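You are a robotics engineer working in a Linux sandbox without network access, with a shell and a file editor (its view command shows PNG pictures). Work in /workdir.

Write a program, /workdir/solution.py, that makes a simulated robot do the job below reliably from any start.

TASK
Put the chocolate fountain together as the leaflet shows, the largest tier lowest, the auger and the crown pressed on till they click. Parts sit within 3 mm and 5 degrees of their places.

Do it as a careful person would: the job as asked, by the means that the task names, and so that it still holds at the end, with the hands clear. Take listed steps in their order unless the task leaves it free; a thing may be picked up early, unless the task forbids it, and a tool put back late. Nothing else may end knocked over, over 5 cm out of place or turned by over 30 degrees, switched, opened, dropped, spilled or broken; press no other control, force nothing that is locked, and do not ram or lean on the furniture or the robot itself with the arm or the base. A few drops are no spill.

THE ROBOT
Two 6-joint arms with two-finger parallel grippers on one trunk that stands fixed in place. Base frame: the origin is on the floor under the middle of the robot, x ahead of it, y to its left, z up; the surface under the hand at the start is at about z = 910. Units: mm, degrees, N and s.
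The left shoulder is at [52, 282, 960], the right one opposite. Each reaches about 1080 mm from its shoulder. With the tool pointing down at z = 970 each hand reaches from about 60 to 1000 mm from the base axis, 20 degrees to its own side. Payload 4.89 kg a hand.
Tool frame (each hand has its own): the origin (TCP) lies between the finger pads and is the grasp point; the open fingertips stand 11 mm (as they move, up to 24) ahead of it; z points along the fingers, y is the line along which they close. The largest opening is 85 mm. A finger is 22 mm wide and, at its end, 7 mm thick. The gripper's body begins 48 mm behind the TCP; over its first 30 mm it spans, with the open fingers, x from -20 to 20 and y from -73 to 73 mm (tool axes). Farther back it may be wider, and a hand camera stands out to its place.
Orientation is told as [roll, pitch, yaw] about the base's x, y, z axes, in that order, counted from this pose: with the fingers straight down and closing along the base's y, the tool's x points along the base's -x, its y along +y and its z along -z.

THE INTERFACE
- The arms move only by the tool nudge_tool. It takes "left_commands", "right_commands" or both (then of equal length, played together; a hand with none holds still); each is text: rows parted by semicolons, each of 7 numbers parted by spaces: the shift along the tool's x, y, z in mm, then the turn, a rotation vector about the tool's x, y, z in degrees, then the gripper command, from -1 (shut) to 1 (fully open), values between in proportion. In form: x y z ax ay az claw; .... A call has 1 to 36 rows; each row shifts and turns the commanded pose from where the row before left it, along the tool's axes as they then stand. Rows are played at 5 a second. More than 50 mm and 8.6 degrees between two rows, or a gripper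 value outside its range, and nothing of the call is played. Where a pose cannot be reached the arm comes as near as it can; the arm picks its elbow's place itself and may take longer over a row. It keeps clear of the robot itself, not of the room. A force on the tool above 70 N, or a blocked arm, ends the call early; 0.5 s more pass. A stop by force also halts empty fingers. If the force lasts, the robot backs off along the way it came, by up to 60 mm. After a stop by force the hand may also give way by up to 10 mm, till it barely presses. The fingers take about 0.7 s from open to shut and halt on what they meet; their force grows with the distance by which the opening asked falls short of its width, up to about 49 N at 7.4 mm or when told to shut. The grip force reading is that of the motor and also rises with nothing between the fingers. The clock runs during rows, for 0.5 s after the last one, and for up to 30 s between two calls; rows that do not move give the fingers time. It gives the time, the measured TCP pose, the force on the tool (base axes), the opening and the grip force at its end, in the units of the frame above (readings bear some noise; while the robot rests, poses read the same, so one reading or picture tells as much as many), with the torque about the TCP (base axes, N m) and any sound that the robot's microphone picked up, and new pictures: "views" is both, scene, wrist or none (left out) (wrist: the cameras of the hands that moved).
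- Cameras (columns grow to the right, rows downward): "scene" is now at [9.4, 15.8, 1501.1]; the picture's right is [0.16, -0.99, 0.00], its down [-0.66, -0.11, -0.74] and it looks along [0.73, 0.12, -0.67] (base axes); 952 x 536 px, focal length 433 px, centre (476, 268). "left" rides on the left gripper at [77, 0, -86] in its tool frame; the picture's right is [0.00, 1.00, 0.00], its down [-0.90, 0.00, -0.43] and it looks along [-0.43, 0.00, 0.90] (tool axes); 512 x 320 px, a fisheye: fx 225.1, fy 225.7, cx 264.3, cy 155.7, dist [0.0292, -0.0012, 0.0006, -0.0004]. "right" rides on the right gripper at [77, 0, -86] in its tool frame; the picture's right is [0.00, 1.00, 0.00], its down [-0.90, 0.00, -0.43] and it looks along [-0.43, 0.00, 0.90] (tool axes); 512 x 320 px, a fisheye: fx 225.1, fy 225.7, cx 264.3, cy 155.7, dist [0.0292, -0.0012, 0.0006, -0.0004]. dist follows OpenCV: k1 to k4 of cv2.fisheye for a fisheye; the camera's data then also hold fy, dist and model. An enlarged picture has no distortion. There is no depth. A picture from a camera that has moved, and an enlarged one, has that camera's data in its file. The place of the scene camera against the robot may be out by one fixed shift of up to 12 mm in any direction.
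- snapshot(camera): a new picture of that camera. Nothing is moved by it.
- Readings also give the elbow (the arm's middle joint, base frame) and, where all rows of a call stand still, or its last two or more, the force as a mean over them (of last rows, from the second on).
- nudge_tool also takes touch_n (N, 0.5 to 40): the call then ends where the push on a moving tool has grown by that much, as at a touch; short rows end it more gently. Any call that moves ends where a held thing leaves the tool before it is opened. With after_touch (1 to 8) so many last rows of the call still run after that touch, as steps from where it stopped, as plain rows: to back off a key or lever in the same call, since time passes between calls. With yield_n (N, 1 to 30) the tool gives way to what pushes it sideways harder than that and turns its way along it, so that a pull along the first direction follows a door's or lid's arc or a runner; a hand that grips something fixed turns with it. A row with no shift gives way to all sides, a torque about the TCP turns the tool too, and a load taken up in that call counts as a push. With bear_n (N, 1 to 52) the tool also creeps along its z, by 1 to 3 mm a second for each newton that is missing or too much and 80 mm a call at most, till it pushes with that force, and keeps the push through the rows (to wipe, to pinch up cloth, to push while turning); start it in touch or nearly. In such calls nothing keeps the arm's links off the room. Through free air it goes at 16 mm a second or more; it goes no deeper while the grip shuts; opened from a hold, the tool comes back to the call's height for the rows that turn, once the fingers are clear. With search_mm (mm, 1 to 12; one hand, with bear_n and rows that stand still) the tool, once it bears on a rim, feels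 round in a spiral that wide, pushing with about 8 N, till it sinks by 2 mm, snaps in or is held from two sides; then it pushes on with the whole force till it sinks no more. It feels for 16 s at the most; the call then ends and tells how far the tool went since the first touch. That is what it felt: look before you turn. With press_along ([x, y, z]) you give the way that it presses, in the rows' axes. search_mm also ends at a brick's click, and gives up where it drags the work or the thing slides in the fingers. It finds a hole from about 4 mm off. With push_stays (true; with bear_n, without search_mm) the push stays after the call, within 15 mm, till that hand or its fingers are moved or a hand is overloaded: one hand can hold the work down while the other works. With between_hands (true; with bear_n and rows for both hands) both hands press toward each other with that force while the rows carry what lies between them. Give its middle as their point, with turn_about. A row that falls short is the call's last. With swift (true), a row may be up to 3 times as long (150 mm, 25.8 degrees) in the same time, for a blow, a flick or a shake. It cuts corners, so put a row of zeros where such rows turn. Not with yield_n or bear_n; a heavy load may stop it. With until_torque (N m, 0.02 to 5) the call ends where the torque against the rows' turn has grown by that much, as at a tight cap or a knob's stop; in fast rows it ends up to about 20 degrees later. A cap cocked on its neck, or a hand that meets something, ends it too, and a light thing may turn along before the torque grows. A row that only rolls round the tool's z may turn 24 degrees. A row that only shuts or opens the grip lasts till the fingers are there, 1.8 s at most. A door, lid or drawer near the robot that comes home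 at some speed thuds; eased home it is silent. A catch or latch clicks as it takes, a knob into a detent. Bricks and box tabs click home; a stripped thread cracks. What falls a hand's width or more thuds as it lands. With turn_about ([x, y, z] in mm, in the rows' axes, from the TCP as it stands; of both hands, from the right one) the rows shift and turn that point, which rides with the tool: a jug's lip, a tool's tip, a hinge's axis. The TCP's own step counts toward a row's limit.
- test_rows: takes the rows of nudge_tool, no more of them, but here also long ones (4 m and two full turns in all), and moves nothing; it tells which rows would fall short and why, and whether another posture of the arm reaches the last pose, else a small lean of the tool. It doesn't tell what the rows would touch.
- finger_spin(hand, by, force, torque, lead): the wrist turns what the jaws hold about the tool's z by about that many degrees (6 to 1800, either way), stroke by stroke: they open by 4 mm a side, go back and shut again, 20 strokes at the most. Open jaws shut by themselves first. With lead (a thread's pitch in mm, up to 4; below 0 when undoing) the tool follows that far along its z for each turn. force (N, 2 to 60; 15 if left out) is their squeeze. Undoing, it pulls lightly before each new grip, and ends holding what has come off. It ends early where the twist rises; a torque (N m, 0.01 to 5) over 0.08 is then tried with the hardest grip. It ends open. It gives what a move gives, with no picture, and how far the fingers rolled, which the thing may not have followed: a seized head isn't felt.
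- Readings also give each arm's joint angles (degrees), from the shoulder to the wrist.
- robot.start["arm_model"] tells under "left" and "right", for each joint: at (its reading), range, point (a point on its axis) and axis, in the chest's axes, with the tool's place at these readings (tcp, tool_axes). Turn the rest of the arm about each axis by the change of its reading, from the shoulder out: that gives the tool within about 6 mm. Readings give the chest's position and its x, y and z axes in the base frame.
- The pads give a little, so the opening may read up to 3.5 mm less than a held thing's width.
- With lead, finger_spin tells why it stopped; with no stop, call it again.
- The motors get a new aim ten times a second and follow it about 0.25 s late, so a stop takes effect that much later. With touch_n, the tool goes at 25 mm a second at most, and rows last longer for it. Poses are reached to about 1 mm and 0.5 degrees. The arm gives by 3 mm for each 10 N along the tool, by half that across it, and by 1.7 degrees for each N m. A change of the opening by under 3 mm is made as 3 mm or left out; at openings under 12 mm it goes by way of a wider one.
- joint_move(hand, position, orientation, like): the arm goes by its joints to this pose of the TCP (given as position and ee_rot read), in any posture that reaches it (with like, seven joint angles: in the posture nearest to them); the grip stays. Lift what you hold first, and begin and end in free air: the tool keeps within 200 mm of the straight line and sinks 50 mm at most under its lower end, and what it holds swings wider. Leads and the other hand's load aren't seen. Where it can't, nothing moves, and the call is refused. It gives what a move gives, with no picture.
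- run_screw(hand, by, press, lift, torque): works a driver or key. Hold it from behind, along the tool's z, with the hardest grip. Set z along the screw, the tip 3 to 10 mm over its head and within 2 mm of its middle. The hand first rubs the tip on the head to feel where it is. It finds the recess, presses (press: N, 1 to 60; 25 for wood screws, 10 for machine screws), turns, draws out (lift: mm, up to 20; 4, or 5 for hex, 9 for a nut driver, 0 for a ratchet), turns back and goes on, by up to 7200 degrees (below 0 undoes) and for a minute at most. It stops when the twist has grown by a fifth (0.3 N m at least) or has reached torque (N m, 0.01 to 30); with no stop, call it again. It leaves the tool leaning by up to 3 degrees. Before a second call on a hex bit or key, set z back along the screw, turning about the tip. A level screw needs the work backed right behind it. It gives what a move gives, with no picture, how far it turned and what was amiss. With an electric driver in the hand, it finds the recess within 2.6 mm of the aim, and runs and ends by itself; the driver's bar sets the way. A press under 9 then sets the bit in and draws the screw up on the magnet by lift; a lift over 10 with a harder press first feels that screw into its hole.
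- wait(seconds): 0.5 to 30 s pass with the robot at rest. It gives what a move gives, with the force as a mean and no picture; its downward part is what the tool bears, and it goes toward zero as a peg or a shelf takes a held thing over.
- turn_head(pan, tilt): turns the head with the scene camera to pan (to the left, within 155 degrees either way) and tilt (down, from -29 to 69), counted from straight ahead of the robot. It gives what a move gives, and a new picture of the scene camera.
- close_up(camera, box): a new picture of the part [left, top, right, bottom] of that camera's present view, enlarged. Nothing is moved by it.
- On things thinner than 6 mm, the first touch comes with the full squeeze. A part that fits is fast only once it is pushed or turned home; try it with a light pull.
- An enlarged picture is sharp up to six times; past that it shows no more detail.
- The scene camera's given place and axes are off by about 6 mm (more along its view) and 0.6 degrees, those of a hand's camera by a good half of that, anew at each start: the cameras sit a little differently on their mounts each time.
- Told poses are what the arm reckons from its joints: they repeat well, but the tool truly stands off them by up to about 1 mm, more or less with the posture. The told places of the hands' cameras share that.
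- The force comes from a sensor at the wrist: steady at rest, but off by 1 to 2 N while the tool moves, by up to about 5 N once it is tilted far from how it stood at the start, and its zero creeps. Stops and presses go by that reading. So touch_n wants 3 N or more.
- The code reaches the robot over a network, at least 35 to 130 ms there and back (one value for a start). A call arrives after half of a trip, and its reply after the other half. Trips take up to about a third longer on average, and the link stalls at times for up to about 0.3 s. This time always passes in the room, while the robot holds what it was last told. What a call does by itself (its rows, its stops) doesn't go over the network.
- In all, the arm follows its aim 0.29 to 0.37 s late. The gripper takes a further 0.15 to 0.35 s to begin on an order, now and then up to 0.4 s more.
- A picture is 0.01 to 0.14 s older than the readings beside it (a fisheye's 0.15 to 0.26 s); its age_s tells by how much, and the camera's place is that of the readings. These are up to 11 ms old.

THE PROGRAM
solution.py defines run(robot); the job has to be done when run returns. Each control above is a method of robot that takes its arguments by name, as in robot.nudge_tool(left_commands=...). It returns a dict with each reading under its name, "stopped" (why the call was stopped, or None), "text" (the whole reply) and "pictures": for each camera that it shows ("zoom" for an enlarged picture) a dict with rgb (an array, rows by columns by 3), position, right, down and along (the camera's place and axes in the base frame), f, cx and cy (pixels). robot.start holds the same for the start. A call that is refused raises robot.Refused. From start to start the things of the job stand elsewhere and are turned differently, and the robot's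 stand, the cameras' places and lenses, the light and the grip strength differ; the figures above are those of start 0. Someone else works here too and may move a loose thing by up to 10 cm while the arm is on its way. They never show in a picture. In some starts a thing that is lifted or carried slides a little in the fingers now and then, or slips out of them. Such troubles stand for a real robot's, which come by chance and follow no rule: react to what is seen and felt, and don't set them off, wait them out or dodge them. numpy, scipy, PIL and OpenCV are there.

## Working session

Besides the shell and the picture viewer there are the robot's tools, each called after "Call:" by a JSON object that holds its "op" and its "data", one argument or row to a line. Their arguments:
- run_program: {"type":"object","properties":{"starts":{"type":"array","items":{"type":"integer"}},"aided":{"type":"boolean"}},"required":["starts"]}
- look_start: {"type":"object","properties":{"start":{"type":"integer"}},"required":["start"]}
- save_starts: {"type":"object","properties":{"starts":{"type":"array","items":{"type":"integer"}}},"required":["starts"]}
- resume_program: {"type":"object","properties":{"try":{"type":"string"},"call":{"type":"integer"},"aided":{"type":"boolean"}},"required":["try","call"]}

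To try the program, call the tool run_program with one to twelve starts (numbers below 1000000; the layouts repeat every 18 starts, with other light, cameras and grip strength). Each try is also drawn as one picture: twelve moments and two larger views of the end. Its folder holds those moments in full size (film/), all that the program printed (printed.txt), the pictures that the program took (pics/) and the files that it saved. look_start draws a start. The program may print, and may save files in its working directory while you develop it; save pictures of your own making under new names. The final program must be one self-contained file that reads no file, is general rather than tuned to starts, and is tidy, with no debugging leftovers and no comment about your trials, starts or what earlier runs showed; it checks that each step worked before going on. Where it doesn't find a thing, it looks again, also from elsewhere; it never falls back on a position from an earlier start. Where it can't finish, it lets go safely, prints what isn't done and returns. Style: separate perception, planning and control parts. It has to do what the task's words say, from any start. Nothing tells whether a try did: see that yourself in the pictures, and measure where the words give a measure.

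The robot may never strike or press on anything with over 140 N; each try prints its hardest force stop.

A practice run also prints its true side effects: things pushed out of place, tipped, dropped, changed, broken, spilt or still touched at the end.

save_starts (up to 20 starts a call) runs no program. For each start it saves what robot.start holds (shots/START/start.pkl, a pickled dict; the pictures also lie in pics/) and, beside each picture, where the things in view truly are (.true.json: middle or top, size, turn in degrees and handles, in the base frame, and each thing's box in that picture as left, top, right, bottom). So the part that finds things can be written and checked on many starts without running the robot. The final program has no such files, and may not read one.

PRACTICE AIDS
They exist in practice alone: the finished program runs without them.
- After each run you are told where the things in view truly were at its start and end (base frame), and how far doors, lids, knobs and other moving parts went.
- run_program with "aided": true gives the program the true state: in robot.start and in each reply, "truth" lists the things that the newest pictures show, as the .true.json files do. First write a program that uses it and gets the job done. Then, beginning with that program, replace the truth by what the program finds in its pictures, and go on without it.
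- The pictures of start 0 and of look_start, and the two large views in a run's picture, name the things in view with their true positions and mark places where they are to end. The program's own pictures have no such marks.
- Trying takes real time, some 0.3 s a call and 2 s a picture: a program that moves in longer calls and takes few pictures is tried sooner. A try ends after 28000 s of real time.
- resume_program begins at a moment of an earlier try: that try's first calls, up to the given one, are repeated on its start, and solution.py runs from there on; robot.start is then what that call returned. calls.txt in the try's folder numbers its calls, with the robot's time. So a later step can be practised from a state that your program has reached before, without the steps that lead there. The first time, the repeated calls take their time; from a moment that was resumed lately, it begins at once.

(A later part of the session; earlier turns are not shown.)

```bash
cd /workdir && sed -n 20,80p runs/017_start109/printed.txt | cut -c1-190; grep -c . runs/017_start119/printed.txt; sed -n '/large tier$/,$p' runs/017_start119/printed.txt | cut -c1-170 | head -90
```

```text
[73] lower 78 False [ 0.44 -0.17 89.89] [0.3 0.5 2.1]
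[74] HEARD snap
[74] pressed [ 507.5 -373.3 1138.3] [-4.9 -3.4 46.9] snap None
[75] eased [ 507.6 -374.3 1138.5] [ 4.1 -2.   2.3]
[81] #8 see auger [ 507.36 -373.24  999.51] d [-0.67  0.33  1.51] tilt 0.18 m 0.47 [0.56 0.5  0.15]
[81] on fountain [-0.67  0.33  1.51]
[81] == tower
[86] #9 confirm tower [668.36 -33.4  948.78] d [ 0.47  0.05 -0.64] tilt 90.05 m 0.43 [0.42 0.4 ]
[89] #10 confirm tower [668.94 -33.44 948.27] d [ 0.58 -0.04 -0.52] tilt 89.77 m 0.41 [0.38 0.4 ]
[94] gripped right 42.00 42.70 [-1.6  0.9  0.4] [-0.28 -0.39 -0.18]
[96] STOPPED stopped in row 9 (right hand): the held thing left the tool; the commanded pose is now the measured one
tower, attempt 1: the tower slipped from the fingers
[110] fountain [ 0.91 -0.49 -0.75] 0.49
[110] places [array([ 585., -116.,  940.]), array([ 705.,  -16., 1018.]), array([ 728.,  -16., 1000.]), array([ 582., -148.,  940.])]
[114] #11 confirm tower [ 494.48 -114.67  940.86] d [-0.3   0.01  0.37] tilt 90.09 m 0.34 [0.26 0.4 ]
[117] #12 confirm tower [ 494.52 -114.66  940.82] d [ 0.04  0.01 -0.03] tilt 90.08 m 0.35 [0.27 0.41]
[120] #13 confirm tower [ 494.16 -114.68  941.19] d [-0.36 -0.02  0.37] tilt 89.88 m 0.35 [0.28 0.4 ]
[125] gripped right 42.00 42.90 [-0.7  0.9  0.8] [0.26 0.18 0.72]
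[129] put down [ 485.61 -207.16  941.32] [-0.3  0.1  0.5]
[135] #14 confirm tower [ 485.65 -207.66  940.19] d [ 0.04 -0.5  -1.12] tilt 90.06 m 0.24 [0.3  0.15]
tower, attempt 2: the tower is not where it was
[147] fountain [ 0.93 -0.55 -0.77] 0.50
[147] places [array([ 531., -129.,  940.]), array([ 510., -158.,  945.]), array([541., -95., 944.]), array([ 498., -192.,  940.]), array([ 705.,  -16., 1018.]), array([728., -16., 999.])]
[151] #15 confirm tower [ 485.13 -206.98  940.92] d [-0.51  0.11  0.13] tilt 90.24 m 0.55 [0.46 0.58]
[154] #16 confirm tower [ 485.17 -206.96  940.89] d [ 0.04  0.02 -0.03] tilt 90.20 m 0.54 [0.45 0.58]
[157] #17 confirm tower [ 485.69 -207.8   940.1 ] d [ 0.52 -0.84 -0.79] tilt 89.99 m 0.24 [0.32 0.14]
tower, attempt 3: the tower is not where it was
[169] fountain [ 0.96 -0.58 -0.79] 0.49
[169] places [array([ 531., -129.,  940.]), array([ 511., -158.,  944.]), array([540., -95., 944.]), array([ 497., -192.,  942.]), array([ 705.,  -16., 1018.]), array([728., -16., 999.])]
[173] #18 confirm tower [ 485.41 -207.07  940.66] d [-0.24  0.05 -0.09] tilt 90.22 m 0.55 [0.48 0.58]
[177] #19 confirm tower [ 486.14 -207.22  939.86] d [ 0.73 -0.15 -0.8 ] tilt 89.91 m 0.53 [0.43 0.58]
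[180] #20 confirm tower [ 485.72 -207.73  939.89] d [-0.42 -0.51  0.03] tilt 89.95 m 0.22 [0.28 0.14]
tower, attempt 4: the tower is not where it was
[192] fountain [ 0.9  -0.48 -0.74] 0.49
[192] places [array([ 531., -129.,  940.]), array([ 511., -158.,  945.]), array([540., -95., 944.]), array([ 498., -192.,  941.]), array([ 705.,  -16., 1018.]), array([728., -16., 999.])]
[196] #21 confirm tower [ 485.28 -207.01  940.77] d [-0.46  0.07  0.09] tilt 90.20 m 0.55 [0.46 0.59]
[199] #22 confirm tower [ 485.36 -207.02  940.71] d [ 0.08 -0.01 -0.06] tilt 90.21 m 0.54 [0.45 0.58]
[202] #23 confirm tower [ 485.58 -207.67  940.03] d [ 0.22 -0.64 -0.67] tilt 89.99 m 0.23 [0.3  0.13]
tower, attempt 5: the tower is not where it was
[214] fountain [ 0.91 -0.54 -0.75] 0.49
[214] places [array([ 531., -129.,  940.]), array([ 510., -157.,  945.]), array([ 705.,  -16., 1018.]), array([543., -97., 941.]), array([ 728.,  -16., 1000.])]
[218] #24 confirm tower [ 485.31 -206.62  940.93] d [-0.32  0.49  0.18] tilt 90.44 m 0.54 [0.46 0.58]
[221] #25 confirm tower [ 485.42 -206.68  940.85] d [ 0.11 -0.06 -0.08] tilt 90.40 m 0.54 [0.47 0.57]
[224] #26 confirm tower [ 485.66 -207.73  939.8 ] d [ 0.25 -1.05 -1.05] tilt 89.93 m 0.22 [0.28 0.13]
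tower, attempt 6: the tower is not where it was
[236] fountain [ 0.94 -0.57 -0.78] 0.49
[236] places [array([ 531., -129.,  940.]), array([ 510., -158.,  945.]), array([ 499., -192.,  940.]), array([543., -97., 941.]), array([ 705.,  -16., 1018.]), array([ 728.,  -16., 1000.])]
[240] #27 confirm tower [ 485.66 -207.11  940.39] d [ 0.05 -0.02 -0.41] tilt 90.10 m 0.56 [0.46 0.6 ]
[243] #28 confirm tower [ 485.79 -207.17  940.24] d [ 0.13 -0.05 -0.15] tilt 90.09 m 0.54 [0.45 0.59]
[246] #29 confirm tower [ 485.68 -207.76  939.95] d [-0.12 -0.6  -0.28] tilt 89.95 m 0.25 [0.33 0.14]
tower, attempt 7: the tower is not where it was
[258] fountain [ 0.95 -0.56 -0.78] 0.49
[258] places [array([ 531., -129.,  940.]), array([ 510., -158.,  945.]), array([540., -95., 944.]), array([ 705.,  -16., 1018.]), array([728., -16., 999.])]
[262] #30 confirm tower [ 485.89 -207.18  940.14] d [ 0.24 -0.05 -0.59] tilt 90.04 m 0.54 [0.45 0.58]
[265] #31 confirm tower [ 486.03 -207.2   939.98] d [ 0.14 -0.02 -0.16] tilt 90.02 m 0.54 [0.45 0.59]
[268] #32 confirm tower [ 485.6  -207.75  940.  ] d [-0.43 -0.55  0.02] tilt 89.95 m 0.24 [0.31 0.14]
tower, attempt 8: the tower is not where it was
Not done: the tower could not be put on. Not in place: tower, large tier, medium tier, small tier, guide, crown.
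119
[106] == large tier
[111] #13 confirm large tier [543.02  12.7  920.63] d [-0.85 -0.34  1.04] tilt 0.08 m 0.63 [0.62 0.57]
[111] own [544.69  13.6  919.03] 0.26
[116] gripped right 46.90 47.90 [ 1.3 -0.6 -0.4] [-0.22  0.18 -0.01]
[122] #14 mate tower [ 577.34 -377.76  984.01] d [-0.09  0.85  0.01] tilt 0.00 m 0.53 [0.51 0.44 0.49]
[122] #15 held large tier [ 575.69 -379.14 1195.47] d [-2.02  0.48  0.11] tilt 0.41 m 0.47 [0.47 0.23 0.58]
[123] corrected [  1.65   1.38 -13.47] 0.41 left [ 0.21  0.02 -0.56] 0.32
[124] lower 240 True [  0.39  -0.32 240.46] [ 1.3 -0.1  0.6]
[125] lower 148 True [ -0.71  -0.42 146.76] [ 0.7  0.2 -0.4]
[126] lower 126 False [ -0.79   0.76 130.3 ] [2.  0.3 1.3]
[132] #16 see large tier [ 578.24 -377.11 1041.57] d [0.9  0.65 1.57] tilt 0.06 m 0.38 [0.25 0.09 0.69]
[132] on fountain [0.9  0.65 1.57]
[132] == medium tier
[137] #17 confirm medium tier [556.41 149.88 920.23] d [-0.46 -0.53  0.73] tilt 0.11 m 0.57 [0.61 0.44]
[137] own [557.61 150.83 919.02] 0.29
[142] gripped right 42.50 48.30 [ 1.2 -0.6 -0.4] [0.09 0.17 0.14]
[148] #18 mate tower [ 577.83 -377.76  984.01] d [ 0.49 -0.    0.01] tilt 0.00 m 0.54 [0.53 0.51 0.43]
[148] #19 held medium tier [ 576.26 -379.37 1195.56] d [-1.17 -0.75 -0.03] tilt 0.14 m 0.51 [0.66 0.57 0.21]
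[149] corrected [  1.57   1.61 -13.56] 0.14 left [ 0.37 -0.39 -0.06] 0.14
[150] lower 240 True [  0.23   0.29 239.56] [ 1.2 -0.4 -0.5]
[151] lower 183 True [  0.13   0.29 183.56] [ 1.3 -0.1 -0.3]
[152] lower 161 False [  0.37   0.26 166.29] [1.8 0.3 1.6]
[157] #20 see medium tier [ 577.64 -377.31 1077.56] d [-0.19  0.45  2.56] tilt 0.10 m 0.46 [0.64 0.08 0.63]
[157] on fountain [-0.19  0.45  2.56]
medium tier, attempt 1: the medium tier is not home
[169] fountain [ 0.74 -0.76  0.4 ] 0.31
[173] #21 see medium tier [ 577.97 -377.4  1077.32] d [0.14 0.36 2.32] tilt 0.28 m 0.46 [0.59 0.1  0.58]
[173] on fountain [0.14 0.36 2.32]
[177] #22 see medium tier [ 577.98 -377.4  1077.35] d [0.15 0.36 2.35] tilt 0.22 m 0.45 [0.6  0.09 0.65]
[177] on fountain [0.15 0.36 2.35]
[177] == small tier
[182] #23 confirm small tier [495.57 334.36 916.76] d [ 0.23 -0.55  0.61] tilt 9.03 m 0.50 [0.55 0.42]
[185] #24 confirm small tier [495.36 334.82 916.33] d [-0.21  0.46 -0.43] tilt 8.46 m 0.56 [0.51 0.58]
[190] gripped right 38.40 48.00 [0.8 0.1 1.6] [ 0.08  0.17 -0.1 ]
[196] #25 mate tower [ 577.81 -377.68  984.  ] d [-0.02  0.08  0.  ] tilt 0.00 m 0.53 [0.54 0.42 0.43]
[196] #26 held small tier [ 578.61 -377.94 1195.18] d [-0.97 -0.33 -0.86] tilt 0.41 m 0.51 [0.7  0.66 0.19]
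[197] corrected [ -0.79   0.26 -13.18] 0.41 left [-0.29  0.11  0.09] 0.26
[198] lower 240 True [ -0.62   0.11 240.31] [ 1.2 -0.2  0.6]
[199] lower 218 True [ -0.31   0.09 217.21] [0.9 0.5 0.4]
[200] lower 196 False [ -0.42   0.21 200.11] [ 1.5 -0.4  1.3]
[206] #27 see small tier [ 578.21 -377.97 1111.08] d [ 0.4  -0.28  1.08] tilt 0.73 m 0.37 [0.37 0.08 0.6 ]
[206] on fountain [ 0.4  -0.28  1.08]
[206] == guide
[211] #28 confirm guide [697.78   7.11 918.81] d [ 0.64 -0.05 -0.47] tilt 57.45 m 0.59 [0.68 0.43]
[215] #29 confirm guide [697.33   7.92 918.42] d [-0.46  0.82 -0.39] tilt 57.83 m 0.57 [0.74 0.33]
[220] gripped left 29.20 49.00 [-0.8  0.2  1.1] [ 0.19 -0.27 -0.26]
[224] put down [ 622.88 -129.1   919.45] [ 2.7 -0.8  0.5]
[230] #30 confirm guide [ 623.08 -128.87  919.  ] d [ 0.2   0.23 -0.45] tilt 0.12 m 0.73 [0.77 0.61]
[230] own [ 623.13 -128.75  919.  ] 0.83
[235] gripped right 29.20 49.20 [ 0.6 -0.2  1.6] [-0.19  0.45  0.55]
[242] #31 mate tower [ 578.62 -377.52  984.02] d [0.8  0.16 0.02] tilt 0.00 m 0.60 [0.48 0.41 0.58]
[242] #32 held guide [ 578.86 -378.82 1196.13] d [-0.01  0.15 -0.07] tilt 0.69 m 0.51 [0.46 0.32 0.52]
[243] corrected [ -0.24   1.3  -14.13] 0.69 left [-0.08 -0.45  0.17] 0.36
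[244] lower 240 False [ -0.17  -0.35 250.53] [0.7 0.  1.2]
[249] #33 see guide [ 578.48 -376.87 1161.25] d [-0.14  0.66  0.25] tilt 3.03 m 0.47 [0.32 0.28 0.67]
[249] on fountain [-0.14  0.66  4.25]
[253] touched [-0.02 -0.08 -0.56]
[254] pressed [ 578.1 -377.5 1198.7] [ 2.3 -0.9 51.4] None None
[255] eased [ 578.9 -378.1 1198.8] [0.1 0.6 4.4]
[261] #34 see guide [ 578.2  -378.04 1158.11] d [-0.42 -0.52 -2.89] tilt 0.72 m 0.46 [0.47 0.14 0.63]
[261] on fountain [-0.42 -0.52  1.11]
[261] == crown
[265] #35 confirm crown [632.49 303.84 919.18] d [ 0.72  0.04 -0.39] tilt 0.11 m 0.60 [0.61 0.56]
[265] own [632.57 303.73 919.14] 0.64
[270] gripped right 52.70 48.60 [ 0.9 -0.5  0.1] [-0.4  -0.17  0.29]
[276] #36 mate small tier [ 577.54 -377.48 1110.  ] d [-1.08  0.04  0.  ] tilt 0.00 m 0.72 [0.64 0.71 0.69]
[276] #37 held crown [ 578.03 -378.6  1197.41] d [-1.23 -0.09 -0.01] tilt 0.54 m 0.72 [0.73 0.59 0.71]
[277] corrected [ -0.5    1.12 -12.41] 0.54 left [-0.94  0.63 -0.53] 0.15
[278] lower 243 True [  0.1    0.8  243.33] [ 1.3 -4.1  3.4]
[279] lower 238 False [  0.34   0.57 243.24] [ 1.2 -1.3  2.6]
[280] pressed [ 574.6 -376.5 1189.6] [ 2.  -4.3 18.9] None None
[281] eased [ 574.4 -376.5 1189.9] [ 2.3 -3.9  6. ]
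[286] #38 see crown [ 577.58 -376.94 1154.82] d [0.04 0.55 3.82] tilt 0.18 m 0.50 [0.5  0.16 0.72]
[286] on fountain [0.04 0.55 2.82]
[290] touched [-0.04 -0.22 -1.26]
[291] HEARD snap
[291] pressed [ 578.1 -376.9 1186.2] [ 2.2  0.  25.9] snap None
[292] eased [ 578.3 -377.1 1190. ] [ 0.9  1.  12.1]
[293] STOPPED stopped in row 2 (right hand): the held thing left the tool; the commanded pose is now the measured one
[298] #39 see crown [ 578.63 -376.95 1153.28] d [1.1  0.53 1.28] tilt 0.62 m 0.43 [0.38 0.08 0.69]
[298] on fountain [1.1  0.53 1.28]
The fountain is put together.
```

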